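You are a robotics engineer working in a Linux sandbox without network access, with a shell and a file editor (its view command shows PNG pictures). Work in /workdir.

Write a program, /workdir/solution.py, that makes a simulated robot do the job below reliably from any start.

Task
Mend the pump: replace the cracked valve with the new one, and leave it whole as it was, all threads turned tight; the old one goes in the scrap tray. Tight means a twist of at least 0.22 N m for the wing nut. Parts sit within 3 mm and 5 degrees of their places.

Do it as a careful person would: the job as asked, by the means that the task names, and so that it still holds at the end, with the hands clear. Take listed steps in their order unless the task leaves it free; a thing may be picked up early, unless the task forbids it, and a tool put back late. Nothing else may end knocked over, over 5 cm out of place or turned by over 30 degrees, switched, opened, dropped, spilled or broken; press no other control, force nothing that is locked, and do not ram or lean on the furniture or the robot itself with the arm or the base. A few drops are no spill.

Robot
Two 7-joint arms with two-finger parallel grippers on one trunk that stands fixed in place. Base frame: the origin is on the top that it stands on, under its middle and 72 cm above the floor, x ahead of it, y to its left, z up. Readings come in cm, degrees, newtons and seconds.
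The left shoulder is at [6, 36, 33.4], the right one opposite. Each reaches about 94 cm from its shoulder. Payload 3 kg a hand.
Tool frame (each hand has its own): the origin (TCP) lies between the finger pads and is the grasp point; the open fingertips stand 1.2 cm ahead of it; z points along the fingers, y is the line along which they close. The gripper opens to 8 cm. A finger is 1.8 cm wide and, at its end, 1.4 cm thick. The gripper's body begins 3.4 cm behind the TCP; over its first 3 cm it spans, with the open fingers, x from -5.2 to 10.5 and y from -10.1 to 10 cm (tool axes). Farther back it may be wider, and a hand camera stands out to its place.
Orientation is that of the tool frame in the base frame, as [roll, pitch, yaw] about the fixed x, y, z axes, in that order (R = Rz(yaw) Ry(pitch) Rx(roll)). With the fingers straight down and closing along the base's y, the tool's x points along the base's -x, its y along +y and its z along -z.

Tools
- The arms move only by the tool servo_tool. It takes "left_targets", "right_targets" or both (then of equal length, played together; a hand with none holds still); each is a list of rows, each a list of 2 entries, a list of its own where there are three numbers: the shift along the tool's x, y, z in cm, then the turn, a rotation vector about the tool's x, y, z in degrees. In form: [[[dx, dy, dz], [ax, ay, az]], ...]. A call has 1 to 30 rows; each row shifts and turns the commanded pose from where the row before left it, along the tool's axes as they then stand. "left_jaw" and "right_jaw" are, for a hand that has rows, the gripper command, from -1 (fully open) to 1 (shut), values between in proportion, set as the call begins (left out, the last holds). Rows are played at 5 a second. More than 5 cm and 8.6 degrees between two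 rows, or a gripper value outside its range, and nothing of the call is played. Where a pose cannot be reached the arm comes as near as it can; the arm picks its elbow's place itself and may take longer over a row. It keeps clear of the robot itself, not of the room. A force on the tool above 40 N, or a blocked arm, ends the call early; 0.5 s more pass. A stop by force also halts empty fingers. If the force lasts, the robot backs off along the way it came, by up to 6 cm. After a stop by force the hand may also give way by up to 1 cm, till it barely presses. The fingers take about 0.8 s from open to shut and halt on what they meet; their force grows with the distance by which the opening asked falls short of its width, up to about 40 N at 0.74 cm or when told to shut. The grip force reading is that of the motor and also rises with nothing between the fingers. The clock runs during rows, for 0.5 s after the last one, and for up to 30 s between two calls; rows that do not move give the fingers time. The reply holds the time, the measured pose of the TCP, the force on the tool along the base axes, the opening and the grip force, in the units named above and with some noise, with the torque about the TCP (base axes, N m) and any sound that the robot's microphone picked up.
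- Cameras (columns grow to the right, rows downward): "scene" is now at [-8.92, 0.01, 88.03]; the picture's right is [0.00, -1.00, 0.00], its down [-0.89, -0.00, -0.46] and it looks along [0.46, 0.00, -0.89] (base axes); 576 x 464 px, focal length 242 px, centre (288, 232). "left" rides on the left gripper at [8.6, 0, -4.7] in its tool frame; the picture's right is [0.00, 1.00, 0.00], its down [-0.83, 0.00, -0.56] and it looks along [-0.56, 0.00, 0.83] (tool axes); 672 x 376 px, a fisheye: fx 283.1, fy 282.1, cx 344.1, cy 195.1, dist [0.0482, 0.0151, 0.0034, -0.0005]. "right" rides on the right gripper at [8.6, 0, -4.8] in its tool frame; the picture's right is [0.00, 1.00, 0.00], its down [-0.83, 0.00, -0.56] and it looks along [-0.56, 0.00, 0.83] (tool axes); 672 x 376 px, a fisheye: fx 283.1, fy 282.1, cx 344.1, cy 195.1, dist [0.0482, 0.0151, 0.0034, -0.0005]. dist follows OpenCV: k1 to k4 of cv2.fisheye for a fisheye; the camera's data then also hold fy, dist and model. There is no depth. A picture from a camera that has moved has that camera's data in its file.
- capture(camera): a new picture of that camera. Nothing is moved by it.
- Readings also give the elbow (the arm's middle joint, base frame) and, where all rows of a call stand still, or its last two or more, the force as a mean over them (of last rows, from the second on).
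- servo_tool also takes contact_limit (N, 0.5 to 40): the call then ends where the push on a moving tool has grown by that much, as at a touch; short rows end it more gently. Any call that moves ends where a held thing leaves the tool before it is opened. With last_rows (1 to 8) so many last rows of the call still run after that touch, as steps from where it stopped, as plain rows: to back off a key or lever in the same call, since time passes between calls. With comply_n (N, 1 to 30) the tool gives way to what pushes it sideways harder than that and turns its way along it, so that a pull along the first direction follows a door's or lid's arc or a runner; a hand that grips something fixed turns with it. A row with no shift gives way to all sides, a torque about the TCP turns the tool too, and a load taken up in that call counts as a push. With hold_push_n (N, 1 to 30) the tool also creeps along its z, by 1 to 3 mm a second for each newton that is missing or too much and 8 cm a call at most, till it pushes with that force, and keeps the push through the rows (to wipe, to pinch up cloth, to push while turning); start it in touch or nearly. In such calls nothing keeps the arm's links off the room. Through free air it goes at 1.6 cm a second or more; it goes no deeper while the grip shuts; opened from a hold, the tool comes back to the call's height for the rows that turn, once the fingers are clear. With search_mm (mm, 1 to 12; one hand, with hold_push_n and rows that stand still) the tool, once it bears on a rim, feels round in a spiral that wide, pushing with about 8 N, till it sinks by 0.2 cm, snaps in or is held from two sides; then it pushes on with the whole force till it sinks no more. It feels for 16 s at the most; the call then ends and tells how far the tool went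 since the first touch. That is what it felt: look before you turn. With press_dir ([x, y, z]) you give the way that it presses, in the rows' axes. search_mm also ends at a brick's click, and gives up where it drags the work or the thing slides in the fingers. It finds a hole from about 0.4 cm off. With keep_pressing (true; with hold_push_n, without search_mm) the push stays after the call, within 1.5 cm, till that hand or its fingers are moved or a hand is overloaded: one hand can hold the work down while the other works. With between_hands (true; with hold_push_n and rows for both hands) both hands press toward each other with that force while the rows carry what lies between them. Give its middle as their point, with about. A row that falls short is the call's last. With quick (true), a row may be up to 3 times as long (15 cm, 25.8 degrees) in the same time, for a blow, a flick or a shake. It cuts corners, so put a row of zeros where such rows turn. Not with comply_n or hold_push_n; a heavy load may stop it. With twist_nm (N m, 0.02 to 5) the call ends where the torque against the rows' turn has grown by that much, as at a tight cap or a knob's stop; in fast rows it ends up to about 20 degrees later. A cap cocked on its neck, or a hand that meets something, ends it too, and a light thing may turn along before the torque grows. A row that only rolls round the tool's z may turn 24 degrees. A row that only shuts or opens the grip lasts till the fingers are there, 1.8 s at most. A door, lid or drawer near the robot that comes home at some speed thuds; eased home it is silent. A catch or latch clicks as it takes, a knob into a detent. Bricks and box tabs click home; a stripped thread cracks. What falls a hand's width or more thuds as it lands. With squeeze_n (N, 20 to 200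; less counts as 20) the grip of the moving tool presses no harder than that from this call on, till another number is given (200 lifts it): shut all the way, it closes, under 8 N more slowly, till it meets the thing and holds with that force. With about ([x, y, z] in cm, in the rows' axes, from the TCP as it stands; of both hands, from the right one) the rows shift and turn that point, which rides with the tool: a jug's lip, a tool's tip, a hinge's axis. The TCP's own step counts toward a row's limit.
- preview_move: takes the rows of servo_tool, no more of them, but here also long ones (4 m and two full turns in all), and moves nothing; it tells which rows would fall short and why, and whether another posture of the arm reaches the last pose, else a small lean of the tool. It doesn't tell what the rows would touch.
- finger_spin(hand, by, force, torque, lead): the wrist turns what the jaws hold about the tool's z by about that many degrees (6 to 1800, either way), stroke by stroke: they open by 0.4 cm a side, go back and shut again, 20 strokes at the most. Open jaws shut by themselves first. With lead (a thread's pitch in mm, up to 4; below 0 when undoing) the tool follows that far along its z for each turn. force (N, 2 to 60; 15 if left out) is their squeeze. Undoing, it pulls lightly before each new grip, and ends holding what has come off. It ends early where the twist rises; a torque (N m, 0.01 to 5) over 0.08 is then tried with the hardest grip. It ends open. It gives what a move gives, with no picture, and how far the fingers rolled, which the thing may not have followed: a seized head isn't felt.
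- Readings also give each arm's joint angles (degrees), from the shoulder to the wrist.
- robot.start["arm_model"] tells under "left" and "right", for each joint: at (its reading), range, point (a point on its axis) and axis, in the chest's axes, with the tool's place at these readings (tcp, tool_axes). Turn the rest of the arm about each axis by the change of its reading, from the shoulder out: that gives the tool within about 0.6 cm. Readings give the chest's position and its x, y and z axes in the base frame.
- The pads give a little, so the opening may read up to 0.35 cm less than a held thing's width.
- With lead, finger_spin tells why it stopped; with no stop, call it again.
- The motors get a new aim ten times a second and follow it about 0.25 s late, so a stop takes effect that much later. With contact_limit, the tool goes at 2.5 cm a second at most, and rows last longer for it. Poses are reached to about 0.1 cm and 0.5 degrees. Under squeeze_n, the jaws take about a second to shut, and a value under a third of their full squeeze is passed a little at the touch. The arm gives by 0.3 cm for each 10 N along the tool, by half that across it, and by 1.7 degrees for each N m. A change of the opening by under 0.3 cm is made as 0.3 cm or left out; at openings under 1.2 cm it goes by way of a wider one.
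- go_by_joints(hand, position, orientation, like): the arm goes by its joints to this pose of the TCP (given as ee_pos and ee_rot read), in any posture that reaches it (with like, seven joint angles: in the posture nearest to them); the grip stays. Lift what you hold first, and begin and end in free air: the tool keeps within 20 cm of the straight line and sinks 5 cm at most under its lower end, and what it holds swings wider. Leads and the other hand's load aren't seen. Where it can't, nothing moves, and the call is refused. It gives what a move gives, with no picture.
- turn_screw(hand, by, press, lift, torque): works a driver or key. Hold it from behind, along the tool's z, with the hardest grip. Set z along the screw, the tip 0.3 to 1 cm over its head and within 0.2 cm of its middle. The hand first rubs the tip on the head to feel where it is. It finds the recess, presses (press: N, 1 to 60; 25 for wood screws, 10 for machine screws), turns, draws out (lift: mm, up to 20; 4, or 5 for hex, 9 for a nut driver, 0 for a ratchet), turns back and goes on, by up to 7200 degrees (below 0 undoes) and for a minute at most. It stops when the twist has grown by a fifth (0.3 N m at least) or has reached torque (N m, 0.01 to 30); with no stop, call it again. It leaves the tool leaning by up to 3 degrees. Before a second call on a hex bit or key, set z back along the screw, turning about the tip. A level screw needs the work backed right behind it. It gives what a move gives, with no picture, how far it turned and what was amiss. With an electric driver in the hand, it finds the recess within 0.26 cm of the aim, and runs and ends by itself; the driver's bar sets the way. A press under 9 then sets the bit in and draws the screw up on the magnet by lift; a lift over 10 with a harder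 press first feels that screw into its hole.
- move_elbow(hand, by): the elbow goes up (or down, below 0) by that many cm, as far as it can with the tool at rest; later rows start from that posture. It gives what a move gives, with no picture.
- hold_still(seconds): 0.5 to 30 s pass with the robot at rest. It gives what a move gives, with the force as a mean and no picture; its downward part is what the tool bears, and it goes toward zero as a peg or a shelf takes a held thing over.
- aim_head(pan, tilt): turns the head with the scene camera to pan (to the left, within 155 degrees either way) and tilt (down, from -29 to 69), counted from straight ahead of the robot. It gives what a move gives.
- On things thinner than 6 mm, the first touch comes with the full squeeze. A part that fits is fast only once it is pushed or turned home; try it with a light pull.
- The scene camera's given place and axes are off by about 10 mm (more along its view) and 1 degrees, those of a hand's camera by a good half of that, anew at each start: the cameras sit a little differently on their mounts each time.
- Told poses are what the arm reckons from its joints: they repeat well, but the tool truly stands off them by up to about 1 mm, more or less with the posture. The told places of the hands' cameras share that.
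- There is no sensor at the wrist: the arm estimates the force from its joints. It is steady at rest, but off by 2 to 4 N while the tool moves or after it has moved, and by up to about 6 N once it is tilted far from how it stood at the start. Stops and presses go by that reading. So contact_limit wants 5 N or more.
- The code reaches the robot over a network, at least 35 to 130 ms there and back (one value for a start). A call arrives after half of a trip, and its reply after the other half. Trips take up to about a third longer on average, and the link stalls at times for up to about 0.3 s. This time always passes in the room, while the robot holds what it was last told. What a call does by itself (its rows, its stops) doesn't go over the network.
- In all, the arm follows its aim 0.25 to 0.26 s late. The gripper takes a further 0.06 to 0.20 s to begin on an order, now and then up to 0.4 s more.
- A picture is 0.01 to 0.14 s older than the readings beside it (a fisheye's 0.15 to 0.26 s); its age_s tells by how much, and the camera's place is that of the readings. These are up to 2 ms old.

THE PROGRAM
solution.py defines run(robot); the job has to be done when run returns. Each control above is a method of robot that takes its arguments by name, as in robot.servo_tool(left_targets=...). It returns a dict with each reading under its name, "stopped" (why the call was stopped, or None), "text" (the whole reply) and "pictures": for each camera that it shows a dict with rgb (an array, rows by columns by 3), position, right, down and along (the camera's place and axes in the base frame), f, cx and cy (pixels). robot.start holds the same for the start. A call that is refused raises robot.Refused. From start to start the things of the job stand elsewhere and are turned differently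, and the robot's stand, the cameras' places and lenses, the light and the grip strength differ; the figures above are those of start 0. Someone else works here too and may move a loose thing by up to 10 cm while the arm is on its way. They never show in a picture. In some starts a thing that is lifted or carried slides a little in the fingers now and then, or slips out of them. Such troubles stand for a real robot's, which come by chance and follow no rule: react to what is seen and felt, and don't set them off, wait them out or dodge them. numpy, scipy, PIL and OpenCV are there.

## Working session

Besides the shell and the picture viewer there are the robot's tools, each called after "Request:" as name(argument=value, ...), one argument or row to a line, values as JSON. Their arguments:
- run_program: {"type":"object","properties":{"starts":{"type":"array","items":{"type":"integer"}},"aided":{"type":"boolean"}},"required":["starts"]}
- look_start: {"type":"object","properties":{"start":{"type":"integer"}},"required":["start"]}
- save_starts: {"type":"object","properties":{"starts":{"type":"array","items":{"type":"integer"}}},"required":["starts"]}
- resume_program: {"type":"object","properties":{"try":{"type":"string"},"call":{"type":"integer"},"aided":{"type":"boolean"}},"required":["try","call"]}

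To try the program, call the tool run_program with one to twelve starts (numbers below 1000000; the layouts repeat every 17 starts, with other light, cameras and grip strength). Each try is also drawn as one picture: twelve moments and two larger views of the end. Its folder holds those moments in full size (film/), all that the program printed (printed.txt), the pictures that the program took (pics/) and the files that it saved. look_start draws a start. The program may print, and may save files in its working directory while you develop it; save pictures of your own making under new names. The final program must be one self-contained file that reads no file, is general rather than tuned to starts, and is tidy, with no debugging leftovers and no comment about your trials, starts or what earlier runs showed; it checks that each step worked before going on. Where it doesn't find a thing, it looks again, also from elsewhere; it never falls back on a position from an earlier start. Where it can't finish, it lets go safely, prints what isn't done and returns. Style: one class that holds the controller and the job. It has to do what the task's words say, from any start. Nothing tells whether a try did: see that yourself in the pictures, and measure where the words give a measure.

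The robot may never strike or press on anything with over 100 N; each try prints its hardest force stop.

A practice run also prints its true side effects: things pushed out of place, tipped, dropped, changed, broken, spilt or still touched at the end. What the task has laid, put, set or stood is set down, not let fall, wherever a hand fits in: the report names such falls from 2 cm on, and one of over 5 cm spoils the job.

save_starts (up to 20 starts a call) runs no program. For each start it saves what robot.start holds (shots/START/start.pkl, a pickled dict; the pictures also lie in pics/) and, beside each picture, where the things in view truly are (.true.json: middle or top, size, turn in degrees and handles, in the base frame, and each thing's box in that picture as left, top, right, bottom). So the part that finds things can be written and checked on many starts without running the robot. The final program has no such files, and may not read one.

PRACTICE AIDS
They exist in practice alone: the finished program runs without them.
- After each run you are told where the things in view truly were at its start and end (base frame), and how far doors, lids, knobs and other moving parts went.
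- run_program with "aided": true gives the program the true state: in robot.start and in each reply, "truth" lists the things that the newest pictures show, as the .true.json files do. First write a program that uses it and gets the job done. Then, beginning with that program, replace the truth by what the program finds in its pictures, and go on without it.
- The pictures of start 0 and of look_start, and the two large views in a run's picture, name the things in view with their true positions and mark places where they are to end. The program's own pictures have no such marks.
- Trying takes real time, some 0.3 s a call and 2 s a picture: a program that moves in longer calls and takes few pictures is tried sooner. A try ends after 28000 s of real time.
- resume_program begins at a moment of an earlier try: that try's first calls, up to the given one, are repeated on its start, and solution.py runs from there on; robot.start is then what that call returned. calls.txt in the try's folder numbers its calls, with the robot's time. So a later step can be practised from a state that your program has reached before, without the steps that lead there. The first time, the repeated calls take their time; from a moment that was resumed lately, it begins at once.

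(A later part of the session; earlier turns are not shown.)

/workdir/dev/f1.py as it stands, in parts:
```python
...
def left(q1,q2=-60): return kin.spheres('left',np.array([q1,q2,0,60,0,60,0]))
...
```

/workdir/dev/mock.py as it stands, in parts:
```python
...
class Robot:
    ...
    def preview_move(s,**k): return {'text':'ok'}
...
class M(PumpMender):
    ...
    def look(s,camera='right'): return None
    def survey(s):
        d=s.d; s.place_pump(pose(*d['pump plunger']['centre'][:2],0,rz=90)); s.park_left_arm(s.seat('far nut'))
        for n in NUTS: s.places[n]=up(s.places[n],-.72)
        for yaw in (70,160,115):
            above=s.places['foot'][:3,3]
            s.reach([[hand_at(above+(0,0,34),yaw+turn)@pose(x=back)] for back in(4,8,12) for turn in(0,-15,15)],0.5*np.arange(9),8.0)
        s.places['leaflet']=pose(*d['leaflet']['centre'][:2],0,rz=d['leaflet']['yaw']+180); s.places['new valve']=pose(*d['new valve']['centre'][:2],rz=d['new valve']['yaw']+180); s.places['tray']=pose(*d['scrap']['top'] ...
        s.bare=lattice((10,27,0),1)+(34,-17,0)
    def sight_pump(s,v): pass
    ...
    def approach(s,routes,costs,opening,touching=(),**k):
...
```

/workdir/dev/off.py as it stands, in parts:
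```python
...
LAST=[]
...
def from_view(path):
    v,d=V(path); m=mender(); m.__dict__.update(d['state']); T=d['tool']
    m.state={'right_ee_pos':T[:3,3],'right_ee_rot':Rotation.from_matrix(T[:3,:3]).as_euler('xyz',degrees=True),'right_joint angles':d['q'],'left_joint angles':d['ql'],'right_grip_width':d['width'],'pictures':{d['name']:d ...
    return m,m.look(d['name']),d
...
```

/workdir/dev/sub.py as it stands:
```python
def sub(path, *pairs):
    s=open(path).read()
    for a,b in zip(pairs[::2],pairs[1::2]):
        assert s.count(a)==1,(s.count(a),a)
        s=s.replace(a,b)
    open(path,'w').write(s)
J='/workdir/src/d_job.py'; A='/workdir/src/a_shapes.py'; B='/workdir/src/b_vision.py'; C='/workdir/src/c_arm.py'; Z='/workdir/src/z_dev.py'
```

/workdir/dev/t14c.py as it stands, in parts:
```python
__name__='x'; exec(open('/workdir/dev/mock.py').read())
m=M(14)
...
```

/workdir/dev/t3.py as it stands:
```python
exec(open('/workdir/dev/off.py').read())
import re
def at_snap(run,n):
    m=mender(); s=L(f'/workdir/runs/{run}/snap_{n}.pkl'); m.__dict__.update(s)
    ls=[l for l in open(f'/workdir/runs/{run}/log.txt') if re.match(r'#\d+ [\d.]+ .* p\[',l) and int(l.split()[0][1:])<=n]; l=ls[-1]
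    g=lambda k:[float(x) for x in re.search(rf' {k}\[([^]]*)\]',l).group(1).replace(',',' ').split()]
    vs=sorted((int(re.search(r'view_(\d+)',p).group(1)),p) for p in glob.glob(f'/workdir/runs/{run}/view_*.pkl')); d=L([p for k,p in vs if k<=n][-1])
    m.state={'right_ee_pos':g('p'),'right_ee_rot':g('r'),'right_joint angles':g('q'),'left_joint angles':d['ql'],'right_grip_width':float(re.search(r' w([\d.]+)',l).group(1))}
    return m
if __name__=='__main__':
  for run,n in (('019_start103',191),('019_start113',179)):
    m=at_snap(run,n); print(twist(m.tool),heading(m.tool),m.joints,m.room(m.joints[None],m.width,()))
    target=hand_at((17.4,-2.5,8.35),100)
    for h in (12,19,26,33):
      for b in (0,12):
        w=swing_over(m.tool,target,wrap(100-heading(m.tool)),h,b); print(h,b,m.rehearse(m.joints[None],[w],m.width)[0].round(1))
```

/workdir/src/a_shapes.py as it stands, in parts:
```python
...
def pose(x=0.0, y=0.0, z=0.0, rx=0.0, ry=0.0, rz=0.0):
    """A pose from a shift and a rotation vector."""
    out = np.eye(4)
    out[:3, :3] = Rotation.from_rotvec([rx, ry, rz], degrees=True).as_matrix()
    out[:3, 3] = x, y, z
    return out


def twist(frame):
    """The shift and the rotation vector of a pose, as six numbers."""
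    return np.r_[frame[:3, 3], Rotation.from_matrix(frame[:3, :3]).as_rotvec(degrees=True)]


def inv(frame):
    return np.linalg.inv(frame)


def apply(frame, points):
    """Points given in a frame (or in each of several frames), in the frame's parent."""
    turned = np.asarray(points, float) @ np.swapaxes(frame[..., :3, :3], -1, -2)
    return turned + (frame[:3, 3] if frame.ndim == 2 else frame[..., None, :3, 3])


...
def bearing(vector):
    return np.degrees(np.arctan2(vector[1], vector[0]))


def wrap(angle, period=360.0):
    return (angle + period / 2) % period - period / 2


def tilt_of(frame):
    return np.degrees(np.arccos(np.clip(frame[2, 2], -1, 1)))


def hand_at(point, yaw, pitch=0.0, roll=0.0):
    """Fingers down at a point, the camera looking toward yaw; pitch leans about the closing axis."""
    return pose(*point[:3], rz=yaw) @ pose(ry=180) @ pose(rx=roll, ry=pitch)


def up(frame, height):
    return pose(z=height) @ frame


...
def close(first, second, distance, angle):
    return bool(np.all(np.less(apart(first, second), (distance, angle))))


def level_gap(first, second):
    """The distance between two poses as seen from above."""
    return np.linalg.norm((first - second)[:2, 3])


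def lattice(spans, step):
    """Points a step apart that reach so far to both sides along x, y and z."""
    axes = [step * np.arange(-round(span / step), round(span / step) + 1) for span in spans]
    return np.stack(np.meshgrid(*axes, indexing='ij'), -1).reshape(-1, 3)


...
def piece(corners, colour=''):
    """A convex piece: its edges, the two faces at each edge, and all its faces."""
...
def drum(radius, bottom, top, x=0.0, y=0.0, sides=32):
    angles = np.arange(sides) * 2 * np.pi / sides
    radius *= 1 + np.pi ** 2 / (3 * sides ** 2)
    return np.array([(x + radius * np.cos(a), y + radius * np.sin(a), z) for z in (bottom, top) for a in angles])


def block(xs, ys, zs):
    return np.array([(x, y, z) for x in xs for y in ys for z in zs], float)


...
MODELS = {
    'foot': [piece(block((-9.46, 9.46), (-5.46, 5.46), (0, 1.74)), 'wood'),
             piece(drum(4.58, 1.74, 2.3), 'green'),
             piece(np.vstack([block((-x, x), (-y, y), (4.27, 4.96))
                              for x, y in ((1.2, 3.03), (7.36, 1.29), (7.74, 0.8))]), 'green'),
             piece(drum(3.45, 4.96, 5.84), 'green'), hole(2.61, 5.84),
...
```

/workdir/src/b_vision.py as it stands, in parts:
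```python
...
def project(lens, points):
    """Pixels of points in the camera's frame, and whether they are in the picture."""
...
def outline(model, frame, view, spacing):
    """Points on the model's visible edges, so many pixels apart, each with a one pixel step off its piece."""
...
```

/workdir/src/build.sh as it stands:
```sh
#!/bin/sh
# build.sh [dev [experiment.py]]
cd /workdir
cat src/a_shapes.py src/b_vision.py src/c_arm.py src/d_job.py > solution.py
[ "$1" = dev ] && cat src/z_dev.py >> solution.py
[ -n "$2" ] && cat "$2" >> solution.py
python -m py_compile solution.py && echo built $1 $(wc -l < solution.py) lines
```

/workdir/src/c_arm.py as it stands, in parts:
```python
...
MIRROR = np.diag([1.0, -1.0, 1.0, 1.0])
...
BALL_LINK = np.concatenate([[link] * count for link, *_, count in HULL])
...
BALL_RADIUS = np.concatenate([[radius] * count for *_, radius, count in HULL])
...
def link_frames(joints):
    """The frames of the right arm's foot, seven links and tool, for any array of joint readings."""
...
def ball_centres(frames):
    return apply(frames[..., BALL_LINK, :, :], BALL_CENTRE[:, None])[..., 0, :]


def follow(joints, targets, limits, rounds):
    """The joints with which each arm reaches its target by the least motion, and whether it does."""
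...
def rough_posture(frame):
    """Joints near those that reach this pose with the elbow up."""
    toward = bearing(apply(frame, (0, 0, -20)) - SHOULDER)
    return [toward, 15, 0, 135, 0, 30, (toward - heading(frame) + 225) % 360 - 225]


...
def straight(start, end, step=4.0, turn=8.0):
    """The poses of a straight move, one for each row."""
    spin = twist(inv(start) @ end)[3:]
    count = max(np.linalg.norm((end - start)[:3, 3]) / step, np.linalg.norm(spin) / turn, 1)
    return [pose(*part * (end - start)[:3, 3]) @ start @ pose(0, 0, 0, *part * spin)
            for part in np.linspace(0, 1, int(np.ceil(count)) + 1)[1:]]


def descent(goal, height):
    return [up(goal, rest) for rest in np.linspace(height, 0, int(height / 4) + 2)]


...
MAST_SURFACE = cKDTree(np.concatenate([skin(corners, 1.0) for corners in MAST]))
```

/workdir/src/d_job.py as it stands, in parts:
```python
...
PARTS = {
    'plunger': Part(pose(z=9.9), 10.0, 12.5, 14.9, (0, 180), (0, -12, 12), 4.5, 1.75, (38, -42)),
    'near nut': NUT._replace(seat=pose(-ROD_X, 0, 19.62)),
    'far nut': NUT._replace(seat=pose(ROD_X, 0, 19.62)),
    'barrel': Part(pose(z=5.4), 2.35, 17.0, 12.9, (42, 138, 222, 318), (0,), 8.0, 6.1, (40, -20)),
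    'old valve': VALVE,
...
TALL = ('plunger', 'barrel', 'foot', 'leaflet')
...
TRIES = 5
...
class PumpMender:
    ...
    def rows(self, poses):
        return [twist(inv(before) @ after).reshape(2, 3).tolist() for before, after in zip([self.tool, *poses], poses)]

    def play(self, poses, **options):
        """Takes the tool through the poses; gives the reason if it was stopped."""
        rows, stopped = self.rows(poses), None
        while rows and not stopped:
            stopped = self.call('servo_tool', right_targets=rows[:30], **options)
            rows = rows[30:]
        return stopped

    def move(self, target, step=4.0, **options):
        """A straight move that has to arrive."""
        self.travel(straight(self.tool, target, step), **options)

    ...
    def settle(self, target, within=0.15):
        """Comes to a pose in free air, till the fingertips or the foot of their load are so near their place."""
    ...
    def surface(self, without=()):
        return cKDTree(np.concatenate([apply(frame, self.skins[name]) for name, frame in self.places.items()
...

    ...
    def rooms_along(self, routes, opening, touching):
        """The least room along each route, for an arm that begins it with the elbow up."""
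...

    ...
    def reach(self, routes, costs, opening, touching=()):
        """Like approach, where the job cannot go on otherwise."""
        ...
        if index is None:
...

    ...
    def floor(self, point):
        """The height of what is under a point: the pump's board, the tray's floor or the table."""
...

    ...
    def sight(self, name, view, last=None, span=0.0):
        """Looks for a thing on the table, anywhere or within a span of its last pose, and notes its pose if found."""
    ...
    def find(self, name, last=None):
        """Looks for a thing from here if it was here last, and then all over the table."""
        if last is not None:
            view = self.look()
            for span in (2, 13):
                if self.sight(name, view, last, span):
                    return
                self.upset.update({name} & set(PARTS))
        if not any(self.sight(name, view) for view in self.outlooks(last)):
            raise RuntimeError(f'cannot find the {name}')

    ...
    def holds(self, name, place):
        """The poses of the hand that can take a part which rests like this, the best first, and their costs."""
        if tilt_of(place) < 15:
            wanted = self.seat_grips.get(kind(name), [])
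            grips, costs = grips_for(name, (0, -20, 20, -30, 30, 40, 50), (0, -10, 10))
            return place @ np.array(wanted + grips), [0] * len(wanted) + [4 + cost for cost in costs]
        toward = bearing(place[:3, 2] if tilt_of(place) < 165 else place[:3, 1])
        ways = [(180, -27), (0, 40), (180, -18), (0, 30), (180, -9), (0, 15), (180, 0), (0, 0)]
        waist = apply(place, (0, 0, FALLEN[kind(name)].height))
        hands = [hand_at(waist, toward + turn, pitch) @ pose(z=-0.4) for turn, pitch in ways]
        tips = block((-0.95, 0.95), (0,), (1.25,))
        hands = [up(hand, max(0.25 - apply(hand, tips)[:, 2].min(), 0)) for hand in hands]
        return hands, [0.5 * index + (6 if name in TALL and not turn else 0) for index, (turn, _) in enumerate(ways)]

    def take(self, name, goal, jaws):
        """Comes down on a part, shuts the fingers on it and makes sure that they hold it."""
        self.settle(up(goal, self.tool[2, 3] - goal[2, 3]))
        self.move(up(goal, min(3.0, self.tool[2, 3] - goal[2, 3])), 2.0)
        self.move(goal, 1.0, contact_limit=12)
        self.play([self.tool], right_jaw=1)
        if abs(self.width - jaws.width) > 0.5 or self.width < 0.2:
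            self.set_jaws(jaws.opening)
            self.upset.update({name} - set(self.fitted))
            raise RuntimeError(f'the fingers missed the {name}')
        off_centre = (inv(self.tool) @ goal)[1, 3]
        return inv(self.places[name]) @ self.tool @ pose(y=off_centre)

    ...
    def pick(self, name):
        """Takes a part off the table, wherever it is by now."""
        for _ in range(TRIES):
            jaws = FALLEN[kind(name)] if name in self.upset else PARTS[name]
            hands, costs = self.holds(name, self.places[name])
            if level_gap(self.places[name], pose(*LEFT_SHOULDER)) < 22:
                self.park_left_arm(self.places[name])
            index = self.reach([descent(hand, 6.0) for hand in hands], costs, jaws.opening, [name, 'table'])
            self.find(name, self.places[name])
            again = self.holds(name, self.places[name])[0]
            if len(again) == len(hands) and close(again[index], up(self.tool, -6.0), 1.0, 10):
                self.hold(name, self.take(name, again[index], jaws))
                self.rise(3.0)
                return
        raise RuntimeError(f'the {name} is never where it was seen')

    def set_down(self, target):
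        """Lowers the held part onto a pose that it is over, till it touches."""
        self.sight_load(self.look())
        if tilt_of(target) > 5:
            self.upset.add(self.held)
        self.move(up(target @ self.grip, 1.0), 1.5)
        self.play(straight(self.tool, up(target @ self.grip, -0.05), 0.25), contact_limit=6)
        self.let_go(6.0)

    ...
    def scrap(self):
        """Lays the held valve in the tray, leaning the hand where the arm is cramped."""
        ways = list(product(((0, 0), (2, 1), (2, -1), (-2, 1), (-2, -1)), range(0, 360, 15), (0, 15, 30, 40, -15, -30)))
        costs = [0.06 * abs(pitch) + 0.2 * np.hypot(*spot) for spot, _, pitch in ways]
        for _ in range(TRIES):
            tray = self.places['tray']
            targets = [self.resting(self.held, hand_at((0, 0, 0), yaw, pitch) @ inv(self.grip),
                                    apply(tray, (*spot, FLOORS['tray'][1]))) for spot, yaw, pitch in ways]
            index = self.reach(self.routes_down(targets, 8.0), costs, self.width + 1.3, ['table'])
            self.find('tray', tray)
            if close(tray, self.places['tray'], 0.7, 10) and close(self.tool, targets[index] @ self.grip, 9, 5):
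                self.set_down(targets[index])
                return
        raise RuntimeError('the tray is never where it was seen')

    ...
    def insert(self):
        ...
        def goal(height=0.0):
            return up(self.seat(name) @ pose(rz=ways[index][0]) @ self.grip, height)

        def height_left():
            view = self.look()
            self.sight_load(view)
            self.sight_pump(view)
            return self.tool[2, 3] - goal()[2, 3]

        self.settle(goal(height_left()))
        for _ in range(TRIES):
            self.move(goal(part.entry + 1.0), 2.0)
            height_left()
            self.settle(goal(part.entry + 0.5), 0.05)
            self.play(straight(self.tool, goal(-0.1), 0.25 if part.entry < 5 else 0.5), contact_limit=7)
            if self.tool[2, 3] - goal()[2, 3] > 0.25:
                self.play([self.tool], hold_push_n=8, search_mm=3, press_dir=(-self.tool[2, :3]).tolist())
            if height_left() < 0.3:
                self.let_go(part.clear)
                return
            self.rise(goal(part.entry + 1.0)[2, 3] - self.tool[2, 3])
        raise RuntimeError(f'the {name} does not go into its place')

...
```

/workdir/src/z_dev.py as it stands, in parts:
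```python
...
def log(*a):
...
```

```bash
cd /workdir; export OMP_NUM_THREADS=1; cat > dev/t7.py <<'EOF'
exec(open('/workdir/dev/off.py').read())
import re
from PIL import Image
tiles=[]
for run in sorted(glob.glob('/workdir/runs/019_start*')):
    ls=open(run+'/log.txt').read().split('\n'); v=None; seen=[]
    for l in ls:
        g=re.match(r'\s+view_(\d+) (\w+)',l)
        if g: v=g.groups()
        if 'sight tray' in l and v[1]=='right' and v not in seen: seen.append(v)
    for v in seen[:2]:
        m,view,d=from_view(f'{run}/view_{v[0]}.pkl'); last=m.places.get('tray')
        if last is None: continue
        LAST.clear(); ok=m.sight('tray',view,last,2); b=max((r for r,t in LAST),key=merit)
        t=[t for t in d['truth'] if t['name']=='scrap tray']
        tr=t[0].get('top',t[0].get('centre')) if t else None
        print(run[-3:],v,ok,'last',twist(last)[[0,1,5]],'fit',twist(b.frame)[[0,1,5]],f'sc {b.score:.2f} sh {b.share:.2f}',tr,t[0]['yaw'] if t else '', 'tilt',round(180-tilt_of(m.tool)))
        im=view.lens['rgb'].copy(); F=b.frame@pose(*-m.skins['tray'].mean(0))
        line=outline(MODELS['tray'],F,view,6); px,okk=project(view.lens,apply(inv(view.camera)@F,line.points))
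        for p in px[okk]: cv2.circle(im,tuple(p.round().astype(int)),1,(255,0,0),-1)
        tiles.append(im[:,110:560])
tiles=tiles[:12]
while len(tiles)%4: tiles.append(0*tiles[0])
Image.fromarray(np.vstack([np.hstack(tiles[i:i+4]) for i in range(0,len(tiles),4)])).save('/tmp/a.png')
EOF
python dev/t7.py
```

```text
102 ('177', 'right') True last [ 22.19 -22.23  87.64] fit [ 21.81 -22.96  87.33] sc 0.30 sh 0.76 [21.5, -23.0, 1.1] -92.0 tilt 30
103 ('164', 'right') True last [  3.95 -21.09 179.15] fit [   3.78  -20.66 -179.87] sc 0.37 sh 0.80 [4.0, -21.0, 1.1] 0.0 tilt 40
104 ('170', 'right') True last [   3.99  -21.24 -178.58] fit [  3.93 -20.52 179.87] sc 0.51 sh 0.81 [4.0, -21.0, 1.1] 0.0 tilt 40
105 ('166', 'right') True last [   4.96  -20.94 -178.96] fit [  3.72 -20.66 179.55] sc 0.48 sh 0.90 [4.0, -21.0, 1.1] 0.0 tilt 40
110 ('169', 'right') True last [  4.   -21.12 178.36] fit [  4.23 -21.19   0.25] sc 0.38 sh 0.83 [4.0, -21.0, 1.1] 0.0 tilt 40
113 ('160', 'right') True last [  9.73 -20.98   1.92] fit [  8.67 -20.34 179.36] sc 0.52 sh 0.86 [9.0, -21.0, 1.1] 0.0 tilt 40
114 ('165', 'right') True last [  8.47 -16.04   0.11] fit [   8.7   -15.54 -179.85] sc 0.54 sh 0.90 [9.0, -16.0, 1.1] 0.0 tilt 30
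116 ('163', 'right') True last [16.81 -4.15 -4.66] fit [ 16.57  -3.86 175.09] sc 0.53 sh 0.69 [17.1, -4.4, 1.1] -5.0 tilt 0
117 ('163', 'right') True last [  8.56 -14.97  -0.91] fit [  9.18 -16.28  -0.44] sc 0.54 sh 0.81 [9.0, -16.0, 1.1] 0.0 tilt 30
```

View /tmp/a.png

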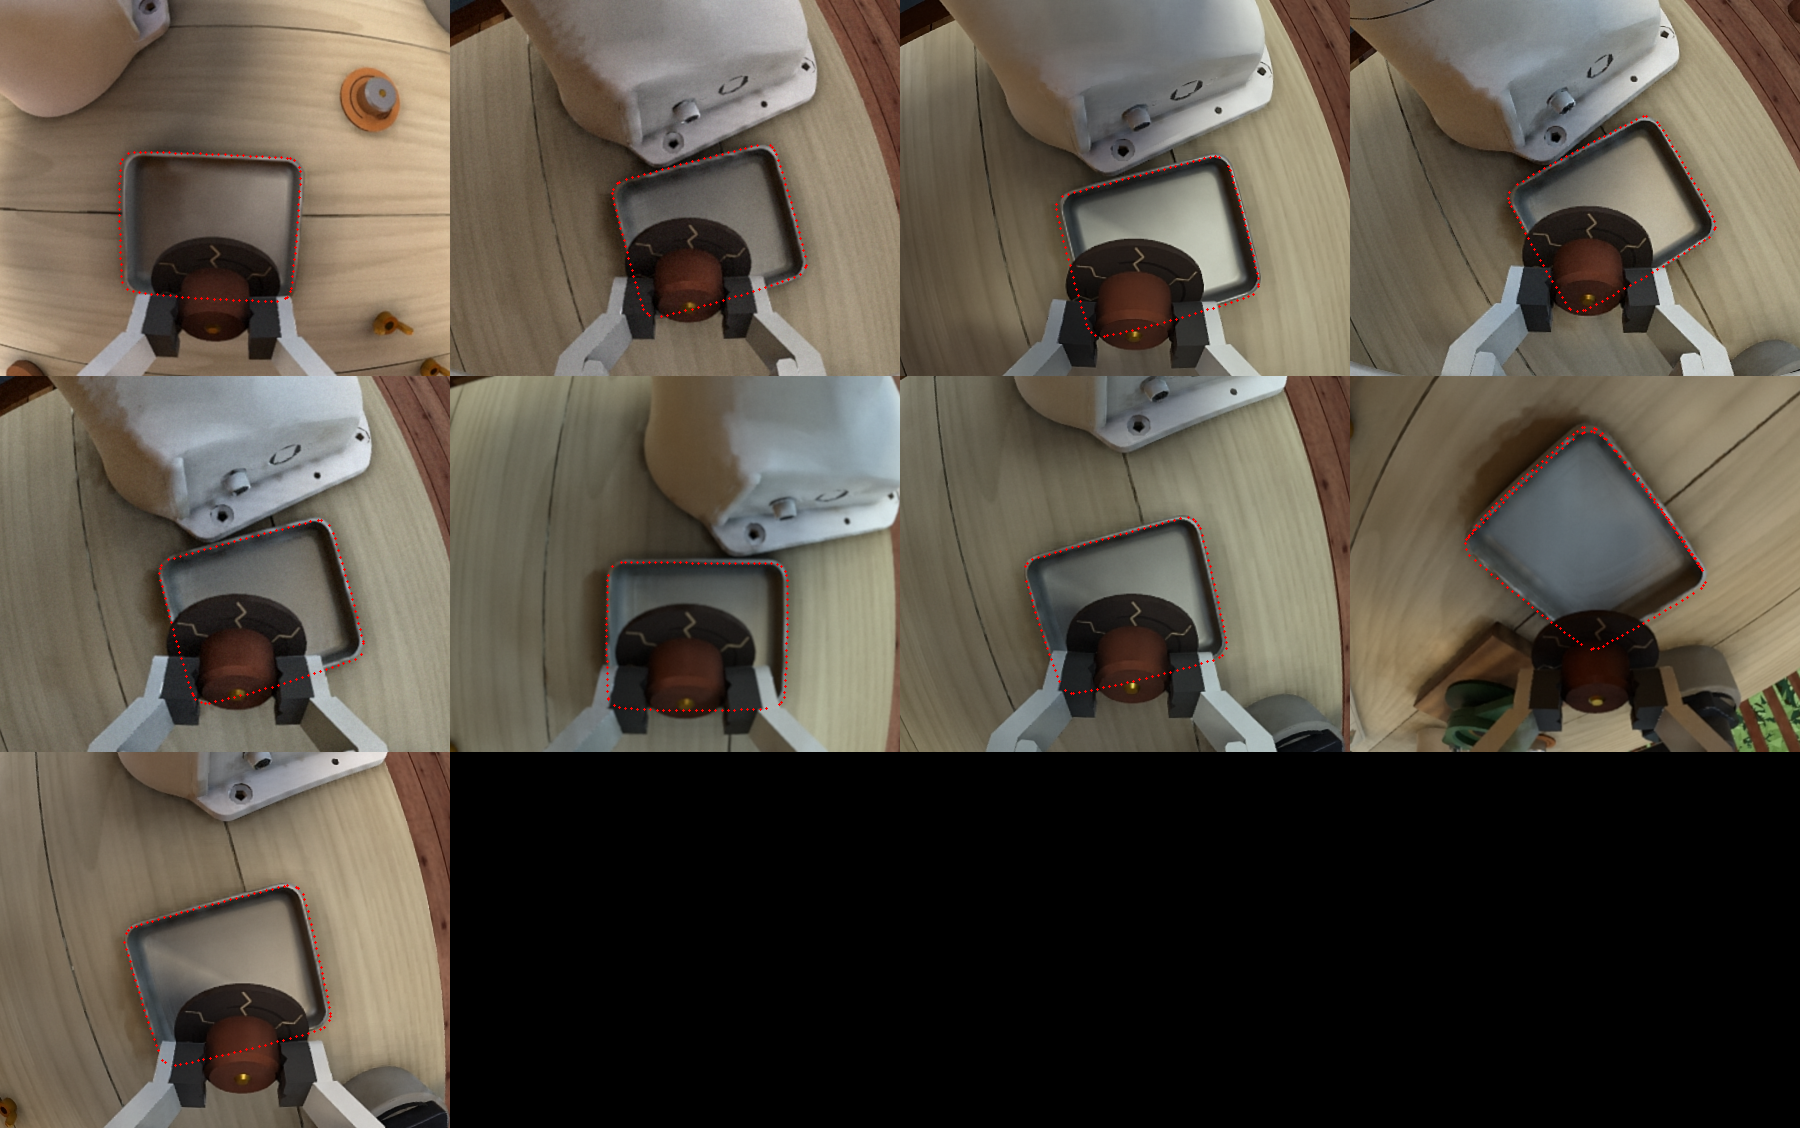

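```bash
cd /workdir; export OMP_NUM_THREADS=1; cat > dev/t8.py <<'EOF'
exec(open('/workdir/dev/off.py').read())
import re
views=[]
for run in sorted(glob.glob('/workdir/runs/019_start*')):
    v=None
    for l in open(run+'/log.txt'):
        g=re.match(r'\s+view_(\d+) (\w+)',l)
        if g: v=g.groups()
        if 'sight tray' in l and v[1]=='right' and (run,v[0]) not in views: views.append((run,v[0]))
base=MODELS['tray'][:1]
res={}
for run,n in views:
    m,view,d=from_view(f'{run}/view_{n}.pkl'); t=[t for t in d['truth'] if t['name']=='scrap tray']
    if not t: continue
    T=pose(*t[0].get('top',t[0].get('centre'))[:2],rz=t[0]['yaw']); last=T@pose(.5,.5)
    if level_gap(m.tool,T)>12: continue
    for w in (0,.3,.45):
        MODELS['tray']=base+([piece(np.vstack([drum(0.9-w, 2.12, 2.152, x, y, 16) for x in (-5.05, 5.05) for y in (-4.0, 4.0)]))] if w else [])
        LAST.clear(); ok=m.sight('tray',view,last,2); b=max((r for r,t in LAST),key=merit)
        res.setdefault(w,[]).append((level_gap(b.frame,T),abs(wrap(bearing(b.frame[:3,0])-t[0]['yaw'],180)),b.score,b.share))
for w,r in res.items():
    print(w); print(np.array(r).T)
EOF
python dev/t8.py
```

```text
0
[[ 0.31  0.41  0.3   0.33  1.39  0.58  0.29  0.56  0.17  0.4   0.29  0.26  0.47  0.4   1.41  0.51  0.32  0.29  0.3   0.44  0.29  0.29  0.36  0.72  0.28  0.28  1.37  0.35  0.57  0.63  0.53  0.62
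   0.47  0.3   0.21  0.77  0.39  0.75  0.33  0.32]
 [ 0.67  0.78  0.64  1.26 89.29  1.72  0.7   1.51  0.51  0.89  0.47  0.3   0.1   2.15 89.15  3.2   0.77  0.13  0.69  2.31  0.42  1.36  1.66  0.31  0.76  0.45 89.94  0.1   1.5   0.14  0.1   0.37
   2.39  0.25  0.65  0.34  0.15  0.06  0.43  0.3 ]
 [ 0.3   0.48  0.28  0.49  0.21  0.42  0.28  0.54  0.29  0.47  0.29  0.47  0.25  0.45  0.25  0.47  0.28  0.52  0.27  0.53  0.21  0.48  0.25  0.45  0.24  0.53  0.19  0.36  0.48  0.5   0.5   0.48
   0.47  0.39  0.52  0.48  0.54  0.52  0.54  0.54]
 [ 0.76  0.92  0.72  0.63  0.61  0.71  0.78  0.59  0.53  0.91  0.73  0.63  0.7   0.78  0.71  0.66  0.74  0.65  0.79  0.56  0.56  0.64  0.7   0.65  0.74  0.67  0.58  0.87  0.75  0.77  0.76  0.91
   0.76  0.83  0.85  0.9   0.89  0.69  0.82  0.79]]
0.3
[[ 0.23  0.46  0.24  0.38  0.26  0.46  0.23  0.32  0.04  0.43  0.24  0.34  0.33  0.4   1.38  0.48  0.24  0.43  0.21  0.4   0.35  0.38  0.37  0.5   0.22  0.34  0.25  0.53  0.55  0.6   0.39  0.54
   0.38  0.28  0.18  0.78  0.36  0.29  0.6   0.32]
 [ 0.4   1.24  0.54  0.37  0.27  0.15  0.56  1.05  0.65  0.08  0.61  0.54  0.61  1.4  89.39  2.1   0.55  0.41  0.47  1.28  0.31  0.69  1.1   1.39  0.58  0.7   0.39  0.38  1.51  0.36  0.2   0.3
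   0.4   0.56  0.38  0.31  0.12  0.22  0.45  0.32]
 [ 0.3   0.48  0.28  0.49  0.28  0.42  0.28  0.54  0.29  0.47  0.29  0.47  0.25  0.45  0.25  0.47  0.28  0.52  0.27  0.53  0.21  0.48  0.25  0.44  0.24  0.53  0.22  0.39  0.48  0.5   0.51  0.48
   0.54  0.39  0.52  0.48  0.54  0.53  0.55  0.54]
 [ 0.64  0.82  0.74  0.69  0.57  0.75  0.8   0.67  0.65  0.81  0.78  0.69  0.58  0.8   0.55  0.72  0.71  0.67  0.74  0.62  0.56  0.63  0.65  0.79  0.77  0.71  0.61  0.85  0.66  0.7   0.69  0.75
   0.67  0.69  0.8   0.79  0.78  0.57  0.61  0.72]]
0.45
[[ 0.08  0.67  0.08  0.48  0.18  0.61  0.53  0.5   0.16  0.56  0.08  0.27  0.5   0.51  0.52  0.51  0.09  0.3   0.07  0.48  0.5   0.29  0.51  0.66  0.18  0.28  1.4   0.15  0.45  0.73  0.39  0.6
   0.67  0.18  0.13  0.78  0.39  0.75  0.6   0.32]
 [ 0.45  0.33  0.49  0.54  0.48  0.63  0.63  1.03  0.44  1.48  0.52  0.16  0.56  2.4   0.68  3.2   0.47  0.14  0.5   1.22  0.51  1.12  0.48  0.22  0.58  0.2  89.65  0.34  0.88  0.09  0.12  1.06
   0.23  0.17  0.56  0.39  0.11  0.04  0.35  0.22]
 [ 0.3   0.48  0.28  0.49  0.28  0.48  0.2   0.54  0.29  0.47  0.29  0.47  0.25  0.38  0.23  0.47  0.28  0.52  0.27  0.53  0.21  0.48  0.25  0.44  0.22  0.53  0.19  0.38  0.48  0.5   0.51  0.48
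   0.55  0.39  0.52  0.48  0.54  0.52  0.55  0.54]
 [ 0.69  0.71  0.65  0.6   0.68  0.7   0.71  0.64  0.65  0.69  0.66  0.62  0.68  0.67  0.65  0.66  0.65  0.63  0.68  0.64  0.71  0.64  0.67  0.7   0.64  0.61  0.64  0.64  0.67  0.64  0.64  0.55
   0.52  0.7   0.53  0.6   0.56  0.68  0.61  0.51]]
```

```bash
cd /workdir; export OMP_NUM_THREADS=1; cat > /tmp/e.py <<'EOF'
exec(open('/workdir/dev/sub.py').read())
sub(J,
"""            if close(tray, self.places['tray'], 0.7, 10) and close(self.tool, targets[index] @ self.grip, 9, 5):
                self.set_down(targets[index])
""","""            if level_gap(tray, self.places['tray']) < 1.5 and close(self.tool, targets[index] @ self.grip, 9, 5):
                self.set_down(pose(*(self.places['tray'] - tray)[:3, 3] / 2) @ targets[index])
""",
"""        self.move(up(target @ self.grip, 1.0), 1.5)
""","""        self.move(up(target @ self.grip, 1.0), 1.0, contact_limit=15)
""",
"""            view = self.look()
            for span in (2, 13):
                if self.sight(name, view, last, span):
                    return
                self.upset.update({name} & set(PARTS))
""","""            view, has_fallen = self.look(), name in self.upset and name in self.released
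            if not has_fallen and self.sight(name, view, last, 2):
                return
            self.upset.update({name} & set(PARTS))
            if self.sight(name, view, last, 13):
                return
""",
"""        hands = [hand_at(waist, toward + turn, pitch) @ pose(z=-0.4) for turn, pitch in ways]
        tips = block((-0.95, 0.95), (0,), (1.25,))
        hands = [up(hand, max(0.25 - apply(hand, tips)[:, 2].min(), 0)) for hand in hands]
        return hands, [0.5 * index + (6 if name in TALL and not turn else 0) for index, (turn, _) in enumerate(ways)]
""","""        hands = [hand_at(waist, toward + turn, pitch) @ pose(z=-0.4) for turn, pitch in ways]
        costs = [0.5 * index + (6 if name in TALL and not turn else 0) for index, (turn, _) in enumerate(ways)]
        for turn, pitch in () if name in TALL else product(range(0, 360, 15), (0, -20, 20, 40)):
            hands.append(hand_at(apply(place, self.skins[name].mean(0)), toward + turn, pitch))
            costs.append(8 + 0.06 * abs(pitch) + 0.05 * abs(wrap(turn, 90)))
        tips, lowest = block((-0.95, 0.95), (0,), (1.25,)), self.floor(waist) + 0.25
        return [up(hand, max(lowest - apply(hand, tips)[:, 2].min(), 0)) for hand in hands], costs
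""",
"""        if abs(self.width - jaws.width) > 0.5 or self.width < 0.2:
""","""        if self.width < 0.2 or abs(self.width - jaws.width) > (3 if name in self.upset else 0.5):
""",
"""            index = self.reach([descent(hand, 6.0) for hand in hands], costs, jaws.opening, [name, 'table'])
            self.find(name, self.places[name])
            again = self.holds(name, self.places[name])[0]
""","""            index = self.approach([descent(hand, 6.0) for hand in hands], costs, jaws.opening, [name, 'table'])
            self.find(name, self.places[name])
            again = self.holds(name, self.places[name])[0]
            if index is None:
                continue
""",
"""        raise RuntimeError(f'the {name} is never where it was seen')
""","""        raise RuntimeError(f'the hand cannot get at the {name}')
""",
"""            self.move(goal(part.entry + 1.0), 2.0)
            height_left()
            self.settle(goal(part.entry + 0.5), 0.05)
            self.play(straight(self.tool, goal(-0.1), 0.25 if part.entry < 5 else 0.5), contact_limit=7)
""","""            self.move(goal(part.entry + 1.0), 2.0)
            for top, bottom, step in legs:
                height_left()
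                self.settle(goal(top), 0.05)
                if self.play(straight(self.tool, goal(bottom), step), contact_limit=7):
                    break
""",
"""        self.settle(goal(height_left()))
        for _ in range(TRIES):
""","""        legs = [(part.entry + 0.5, -0.1, 0.25)] if part.entry < 5 else [(part.entry + 0.5, 1.0, 0.5), (0.5, -0.1, 0.25)]
        self.settle(goal(height_left()))
        for _ in range(TRIES):
""")
sub('/workdir/dev/mock.py',"s.bare=lattice((10,27,0),1)+(34,-17,0)","s.bare=lattice((14,27,0),1)+(38,-17,0); s.wall=s.places['foot'][0,3]+47.5")
EOF
python /tmp/e.py; cat dev/lg.sh dev/f.sh dev/exp_short.py; grep -n "===\|!!!\|preview" runs/019_start116/log.txt | cut -c1-260 | sed -n 1,24p
```

```text
#!/bin/bash
# lg.sh run from to [width]: log lines between two call numbers
awk -v a=$2 -v b=$3 '{ if ($0 ~ /^#[0-9]+ /) {n=substr($1,2)+0} else if ($1 ~ /^view_/) {n=substr($1,6)+0}; if (n>=a && n<=b) print }' /workdir/runs/$1/log.txt | sed -e 's/the commanded pose is now the measured one//; s/(right hand)//; s/ scrap\[[^ ]*//; s/ tray\[[^ ]*//; s/, /,/g; s/  */ /g; s/reach<reach</reach</' | cut -c1-${4:-200}
#!/bin/bash
# f.sh run from to [width]: compact log
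/workdir/dev/lg.sh $1 $2 $3 999 | sed -e 's/ Tz[-0-9.]*//; s/ barrel\[[^ ]*//; s/ plunger\[[^ ]*//; s/ F\[[^]]*\]//; s/approach<approach<//; s/go_by_joints<//; s/ go_by_joints {.hand.: .right.}//; s/ g[0-9.]* q/ q/; s/ cpu [0-9.]*//; s/.right_jaw.: /jaw/; s/.contact_limit.: /lim/' | cut -c1-${4:-160}
class Dev(Dev):
    def steps(s): return super().steps()[:2]
1:=== find the things (snap_0) t=0.0 cpu=0
24:=== take out the plunger (snap_17) t=19.6 cpu=6
50:=== take out the near nut (snap_41) t=56.1 cpu=8
100:=== take out the far nut (snap_82) t=123.3 cpu=11
147:=== take out the barrel (snap_120) t=183.6 cpu=13
172:=== scrap the old valve (snap_144) t=216.1 cpu=15
201:=== put in the new valve (snap_171) t=251.2 cpu=18
203:#173 preview right hand would fall short: row 20, 21, 22, 23, 24, 25, 26 (row 20: the arm would meet the robot's body; short by 0.5 cm and 0.0 degrees; no clear posture reaches the last pose from here; it does wit
204:#174 preview right hand would fall short: row 17, 18, 19, 20, 21, 22, 23 (row 17: the arm would meet the robot's body; short by 2.8 cm and 0.0 degrees; no clear posture reaches the last pose from here; it does wit
205:#175 preview right hand would fall short: row 23, 24, 25, 26, 27, 28, 29 (row 23: the arm would meet the robot's body; short by 1.1 cm and 0.0 degrees; no clear posture reaches the last pose from here; it does wit
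207:!!!  RuntimeError('the arm has no clear way there') ['bring:1287', 'pick:1064', 'reach:786']
209:=== put in the new valve (snap_176) t=257.1 cpu=20
210:#177 preview right hand would fall short: row 21, 22, 23, 24, 25, 26, 27 (row 21: the arm would meet the robot's body; short by 1.6 cm and 0.0 degrees; no clear posture reaches the last pose from here; it does wit
211:#178 preview right hand would fall short: row 14, 15, 16, 17 (row 14: the arm would meet the robot's body; short by 1.4 cm and 0.0 degrees; no clear posture reaches the last pose from here; it does with the tool t
213:!!!  RuntimeError('the arm has no clear way there') ['bring:1287', 'pick:1064', 'reach:786']
215:=== put in the new valve (snap_179) t=260.3 cpu=22
216:#180 preview right hand would fall short: row 21, 22, 23, 24, 25, 26, 27 (row 21: the arm would meet the robot's body; short by 1.4 cm and 0.0 degrees; no clear posture reaches the last pose from here; it does wit
217:#181 preview right hand would fall short: row 14, 15, 16, 17 (row 14: the arm would meet the robot's body; short by 1.4 cm and 0.0 degrees; no clear posture reaches the last pose from here; it does with the tool t
219:!!!  RuntimeError('the arm has no clear way there') ['bring:1287', 'pick:1064', 'reach:786']
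221:=== put in the new valve (snap_182) t=263.4 cpu=24
222:#183 preview right hand would fall short: row 21, 22, 23, 24, 25, 26, 27 (row 21: the arm would meet the robot's body; short by 1.4 cm and 0.0 degrees; no clear posture reaches the last pose from here; it does wit
223:#184 preview right hand would fall short: row 14, 15, 16, 17 (row 14: the arm would meet the robot's body; short by 1.4 cm and 0.0 degrees; no clear posture reaches the last pose from here; it does with the tool t
225:!!!  RuntimeError('the arm has no clear way there') ['bring:1287', 'pick:1064', 'reach:786']
227:=== put in the new valve (snap_185) t=266.5 cpu=26
```

```bash
cd /workdir; export OMP_NUM_THREADS=1; time python dev/mock.py $(seq 0 16) 2>&1 | cut -c1-230
```

```text
0 ok 492 worst 0.9 reposes 23 qmax3 22 asides 5 none [] cpu 19
1 ok 511 worst 0.1 reposes 31 qmax3 23 asides 4 none [] cpu 15
2 ok 533 worst 0.9 reposes 38 qmax3 24 asides 4 none [] cpu 15
3 ok 508 worst 0.1 reposes 30 qmax3 23 asides 4 none [] cpu 14
4 ok 486 worst 0.4 reposes 26 qmax3 24 asides 4 none [] cpu 15
5 ok 543 worst 0.5 reposes 36 qmax3 25 asides 5 none ['insert'] cpu 18
6 ok 504 worst -0.1 reposes 29 qmax3 24 asides 4 none [] cpu 16
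7 ok 499 worst 0.9 reposes 25 qmax3 20 asides 5 none ['insert'] cpu 17
8 ok 516 worst 0.9 reposes 29 qmax3 24 asides 5 none [] cpu 22
9 ok 514 worst 0.9 reposes 30 qmax3 24 asides 4 none [] cpu 15
10 ok 532 worst 0.9 reposes 32 qmax3 24 asides 5 none ['insert'] cpu 17
11 ok 478 worst 0.9 reposes 23 qmax3 25 asides 4 none [] cpu 15
12 ok 494 worst 0.9 reposes 26 qmax3 22 asides 4 none [] cpu 16
13 ok 513 worst 0.3 reposes 26 qmax3 25 asides 5 none [] cpu 22
14 FAIL the hand cannot get at the new valve ['pick']
   pick       None      NONE best room -0.0
   pick       None      NONE best room -0.0
15 ok 485 worst 0.9 reposes 25 qmax3 22 asides 4 none [] cpu 15
16 ok 535 worst 0.9 reposes 34 qmax3 25 asides 5 none ['insert'] cpu 17
real	2m37.369s
user	4m41.468s
sys	0m6.208s
```

```bash
cd /workdir; export OMP_NUM_THREADS=1; sed -n 203,205p runs/019_start116/log.txt | cut -c1-500; cat > dev/t9.py <<'EOF'
exec(open('/workdir/dev/t3.py').read().split("if __name__")[0])
m=at_snap('019_start116',171); m.wall=60; m.trail=[m.tool]
print(twist(m.places['new valve']),twist(m.places['foot']),m.left_joints,m.fitted,{k:v[:2,3] for k,v in m.places.items()})
def terms(self,joints,opening,touching):
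    def to_points(tree, centres, radii): d=(tree.query(centres, distance_upper_bound=11)[0] - radii); return d.min(-1),d.argmin(-1)
    frames = link_frames(joints); balls = ball_centres(frames); outer=BALL_LINK>=3; left = ball_centres(MIRROR @ link_frames(self.left_joints))
    a=to_points(self.surface(), balls[:, outer], BALL_RADIUS[outer]); b=to_points(MAST_SURFACE, balls[:, outer], BALL_RADIUS[outer])
    D=np.linalg.norm(balls[0][outer][:,None]-left[None],axis=2)-BALL_RADIUS[outer][:,None]-BALL_RADIUS[None]; i,j=np.unravel_index(D.argmin(),D.shape)
    L_=BALL_LINK[outer]
    return f'things {a[0][0]:.1f}(L{L_[a[1][0]]}) mast {b[0][0]:.1f}(L{L_[b[1][0]]}) left {D.min():.1f}(L{L_[i]}-L{BALL_LINK[j]})'
if __name__=='__main__':
  P=m.places['new valve']; ways=list(product(range(0,360,10),range(-50,51,10),range(-40,41,10)))
  hs=[hand_at(P[:3,3]+(0,0,2.35),*w) for w in ways]
  rooms=m.rooms_along([descent(h,6.0) for h in hs],3.8,['new valve','table'])
  for k in np.argsort(-rooms)[:40]:
    q=follow(np.array([rough_posture(hs[k])]),hs[k][None],m.limits,30)[0]
    print(ways[k],rooms[k].round(1),q[0].round(),terms(m,q,3.8,()))
EOF
python dev/t9.py
```

```text
#173 preview right hand would fall short: row 20, 21, 22, 23, 24, 25, 26 (row 20: the arm would meet the robot's body; short by 0.5 cm and 0.0 degrees; no clear posture reaches the last pose from here; it does wit
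#174 preview right hand would fall short: row 17, 18, 19, 20, 21, 22, 23 (row 17: the arm would meet the robot's body; short by 2.8 cm and 0.0 degrees; no clear posture reaches the last pose from here; it does wit
#175 preview right hand would fall short: row 23, 24, 25, 26, 27, 28, 29 (row 23: the arm would meet the robot's body; short by 1.1 cm and 0.0 degrees; no clear posture reaches the last pose from here; it does wit
[ 0.33 22.21  0.    0.    0.   11.53] [12.02 14.95 -0.   -0.   -0.   90.06] [ 50.9 -35.2  -0.2  55.4   2.4  59.8  -1. ] ['foot'] {'foot': array([12.02, 14.95]), 'leaflet': array([33.19, 36.89]), 'new valve': array([ 0.33, 22.21]), 'tray': array([16.79, -4.27]), 'plunger': array([ 37.92, -39.95]), 'near nut': array([33.99,  0.02]), 'far nut': array([34.  , -8.12]), 'barrel': array([ 51.57, -22.19]), 'old valve': array([16.69, -3.94])}
(330, -10, -30) -0.2 [152.  56. -45. 124.  39.   7. 116.] things 3.0(L8) mast 1.7(L5) left 1.6(L8-L0)
(10, 10, -30) -0.2 [ 61.  45.  34. 131.  16. -18.  55.] things 1.6(L6) mast -0.4(L6) left 1.6(L8-L0)
(20, 10, -30) -0.2 [ 55.  47.  40. 129.  24. -12.  35.] things 0.3(L8) mast 1.1(L6) left 1.6(L8-L0)
(320, 30, -10) -0.2 [ 58.  46.  38. 130.  22. -16.  98.] things 1.2(L6) mast -0.0(L6) left 1.7(L8-L0)
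(120, -20, 0) -0.2 [ 79.  37.  16. 127.  14.  -2. -43.] things 0.2(L7) mast 0.9(L5) left 2.0(L8-L0)
(310, 30, 10) -0.5 [ 60.  43.  35. 123.  44.   7.  91.] things -0.1(L6) mast 5.4(L6) left 1.4(L8-L0)
(120, -20, -10) -0.6 [ 72.  38.  23. 124.  29.   9. -60.] things -0.2(L7) mast 4.7(L6) left 1.5(L8-L0)
(120, -10, 0) -0.7 [ 91.  36.   5. 123.   7.  12. -32.] things 1.1(L8) mast 0.5(L5) left 1.1(L8-L0)
(30, 0, -30) -0.7 [ 63.  44.  33. 130.  19. -15.  33.] things -0.3(L8) mast 0.0(L6) left 2.2(L8-L0)
(210, 0, 30) -0.7 [  63.   44.   33.  130.   19.  -15. -147.] things -0.3(L8) mast 0.0(L6) left 2.2(L8-L0)
(20, 20, -30) -0.8 [ 49.  49.  46. 125.  42.  -1.  16.] things -0.3(L8) mast 4.5(L6) left 1.0(L8-L0)
(310, 20, 0) -0.8 [  65.   41.   24.  126.  -22.    2. -206.] things -0.1(L6) mast -0.1(L5) left 1.1(L8-L0)
(110, -30, 0) -0.8 [ 73.  42.  23. 131.  11. -19. -35.] things -0.2(L8) mast -1.0(L6) left 2.9(L8-L0)
(200, 0, 30) -0.8 [  73.   42.   23.  131.   11.  -19. -125.] things -0.3(L8) mast -1.0(L6) left 2.1(L8-L0)
(20, 0, -30) -0.8 [ 73.  42.  23. 131.  11. -19.  55.] things 0.8(L8) mast -1.0(L6) left 2.1(L8-L0)
(320, 20, -10) -0.9 [ 80.  38.  17. 129.  17.  -7. 114.] things 2.4(L8) mast 0.3(L5) left 1.0(L8-L0)
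(110, -20, 0) -0.9 [ 85.  37.  11. 128.   9.  -4. -26.] things 0.1(L7) mast -0.7(L5) left 1.9(L8-L0)
(110, -10, 0) -0.9 [ 92.  36.   3. 124.   4.  11. -19.] things 1.1(L7) mast -0.1(L5) left 0.9(L8-L0)
(340, -10, -30) -0.9 [143.  50. -38. 127.  24.  -3. 116.] things 3.0(L8) mast -0.9(L5) left 1.6(L8-L0)
(220, 0, 20) -1.0 [  76.   38.   20.  126.   19.    2. -149.] things -0.6(L8) mast 2.3(L5) left 0.9(L8-L0)
(40, 0, -20) -1.0 [ 76.  38.  20. 126.  19.   2.  31.] things -0.6(L8) mast 2.3(L5) left 1.0(L8-L0)
(80, -10, -10) -1.0 [ 86.  36.  10. 125.  12.   8.   1.] things -0.5(L8) mast 0.9(L5) left 0.8(L8-L0)
(30, 0, -20) -1.1 [ 79.  37.  16. 127.  14.  -2.  47.] things 0.7(L8) mast 0.9(L5) left 0.7(L8-L0)
(210, 0, 20) -1.1 [  79.   37.   16.  127.   14.   -2. -133.] things 0.7(L8) mast 0.9(L5) left 0.7(L8-L0)
(100, -10, 0) -1.1 [ 95.  36.   1. 124.   1.  10.  -6.] things 0.6(L8) mast -0.6(L5) left 0.7(L8-L0)
(300, 20, 0) -1.1 [  75.   38.   17.  128.   -7.   -2. -206.] things 0.9(L8) mast -0.4(L5) left 0.7(L8-L0)
(70, -10, -10) -1.1 [ 88.  36.   7. 126.   8.   6.  16.] things -0.7(L8) mast -0.0(L5) left 1.0(L8-L0)
(0, 20, -30) -1.1 [ 50.  52.  44. 131.  18. -20.  55.] things -0.7(L6) mast -0.3(L6) left 1.2(L8-L0)
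(90, -20, -10) -1.1 [ 78.  38.  18. 128.  15.  -6. -15.] things -0.7(L8) mast 0.6(L5) left 1.7(L8-L0)
(130, -20, 0) -1.1 [ 76.  38.  20. 126.  19.   2. -59.] things -0.7(L8) mast 2.3(L5) left 1.2(L8-L0)
(310, 40, 10) -1.2 [ 44.  53.  51. 123.  56.  -0.  68.] things -0.8(L6) mast 5.9(L6) left 2.1(L8-L0)
(320, 30, 0) -1.2 [ 58.  44.  38. 126.  35.  -1.  88.] things 1.2(L8) mast 3.5(L6) left 0.6(L8-L0)
(40, -10, -30) -1.2 [ 68.  44.  28. 131.  13. -21.  30.] things -0.8(L8) mast -1.3(L6) left 2.9(L8-L0)
(220, 10, 30) -1.2 [  68.   44.   28.  131.   13.  -21. -150.] things -0.8(L8) mast -1.3(L6) left 2.6(L8-L0)
(20, 0, -20) -1.2 [ 85.  37.  11. 128.   9.  -4.  64.] things 2.0(L8) mast -0.7(L5) left 0.6(L8-L0)
(200, 0, 20) -1.2 [  85.   37.   11.  128.    9.   -4. -116.] things 0.5(L8) mast -0.7(L5) left 0.6(L8-L0)
(340, 20, -20) -1.2 [ 70.  42.  26. 130.  15. -15.  91.] things 1.8(L8) mast -0.2(L6) left 0.7(L8-L0)
(60, -10, -10) -1.2 [ 92.  36.   4. 126.   4.   4.  31.] things -0.8(L8) mast -0.8(L5) left 1.4(L8-L0)
(120, -10, -10) -1.2 [ 84.  37.  10. 120.  20.  21. -47.] things 0.3(L8) mast 3.3(L5) left 0.6(L8-L0)
(330, 30, -20) -1.3 [ 57.  49.  37. 132.  12. -24.  95.] things 0.5(L6) mast -1.4(L6) left 1.9(L8-L0)
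```

```bash
cd /workdir; export OMP_NUM_THREADS=1; cat > dev/exp_nook.py <<'EOF'
class Dev(Dev):
    def run(s):
        s.wall=60; s.trail=[s.tool]; P=s.places['new valve']; out=[]
        s.reach([[hand_at((4,16,36),120,-10,0)]],[0],3.8)
        ways=list(product(range(0,360,10),range(-50,51,5),range(-40,41,5)))
        ways=[w for w in ways if 60<=w[0]<=150]
        hs=[hand_at(P[:3,3]+(0,0,2.35),*w) for w in ways]
        rooms=s.rooms_along([[h] for h in hs],3.8,['new valve','table'])
        for k in np.argsort(-rooms)[:140]:
            t=s.robot.r.preview_move(right_targets=s.rows([up(hs[k],z) for z in (28,22,16,12,9,6,4,2,1,0)]))['text']
            out.append((ways[k],rooms[k],t))
        pickle.dump(out,open('nook.pkl','wb'))
EOF
echo /workdir/runs/019_start116/snap_171.pkl > dev/resume.txt; src/build.sh dev dev/exp_nook.py
```

```text
built dev 1512 lines
```

Request:
resume_program(
  try="runs/019_start116",
  call=171,
)

```text
start 116: the program ran to its end; ended at 269 s after 143 calls; force stops 0; side effects: none; picture: runs/020_start116/film.png
truly, at the start (base frame, cm): new valve middle [0.3, 22.4, 1.1], turned -159.0 degrees; pump barrel middle [8.9, 15.0, 12.6], turned -90.0 degrees; pump plunger middle [12.0, 15.0, 17.9], turned -90.0 degrees; wing nut middle [12.0, 21.4, 20.1], turned -90.0 degrees; wing nut middle [12.0, 8.6, 20.1], turned -90.0 degrees; scrap top [17.1, -4.4, 0.4], turned -5.0 degrees; leaflet middle [33.8, 37.0, 13.3], turned -74.0 degrees
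truly, at the end (base frame, cm): new valve middle [0.3, 22.4, 1.1], turned -159.0 degrees; pump barrel middle [48.6, -21.6, 7.3], turned -100.0 degrees; wing nut middle [34.0, -8.0, 1.2], turned 100.0 degrees; cracked valve middle [16.9, -4.0, 1.5], turned -87.0 degrees; scrap top [17.1, -4.4, 0.4], turned -5.0 degrees; scrap tray middle [17.1, -4.4, 1.1], turned -5.0 degrees
```

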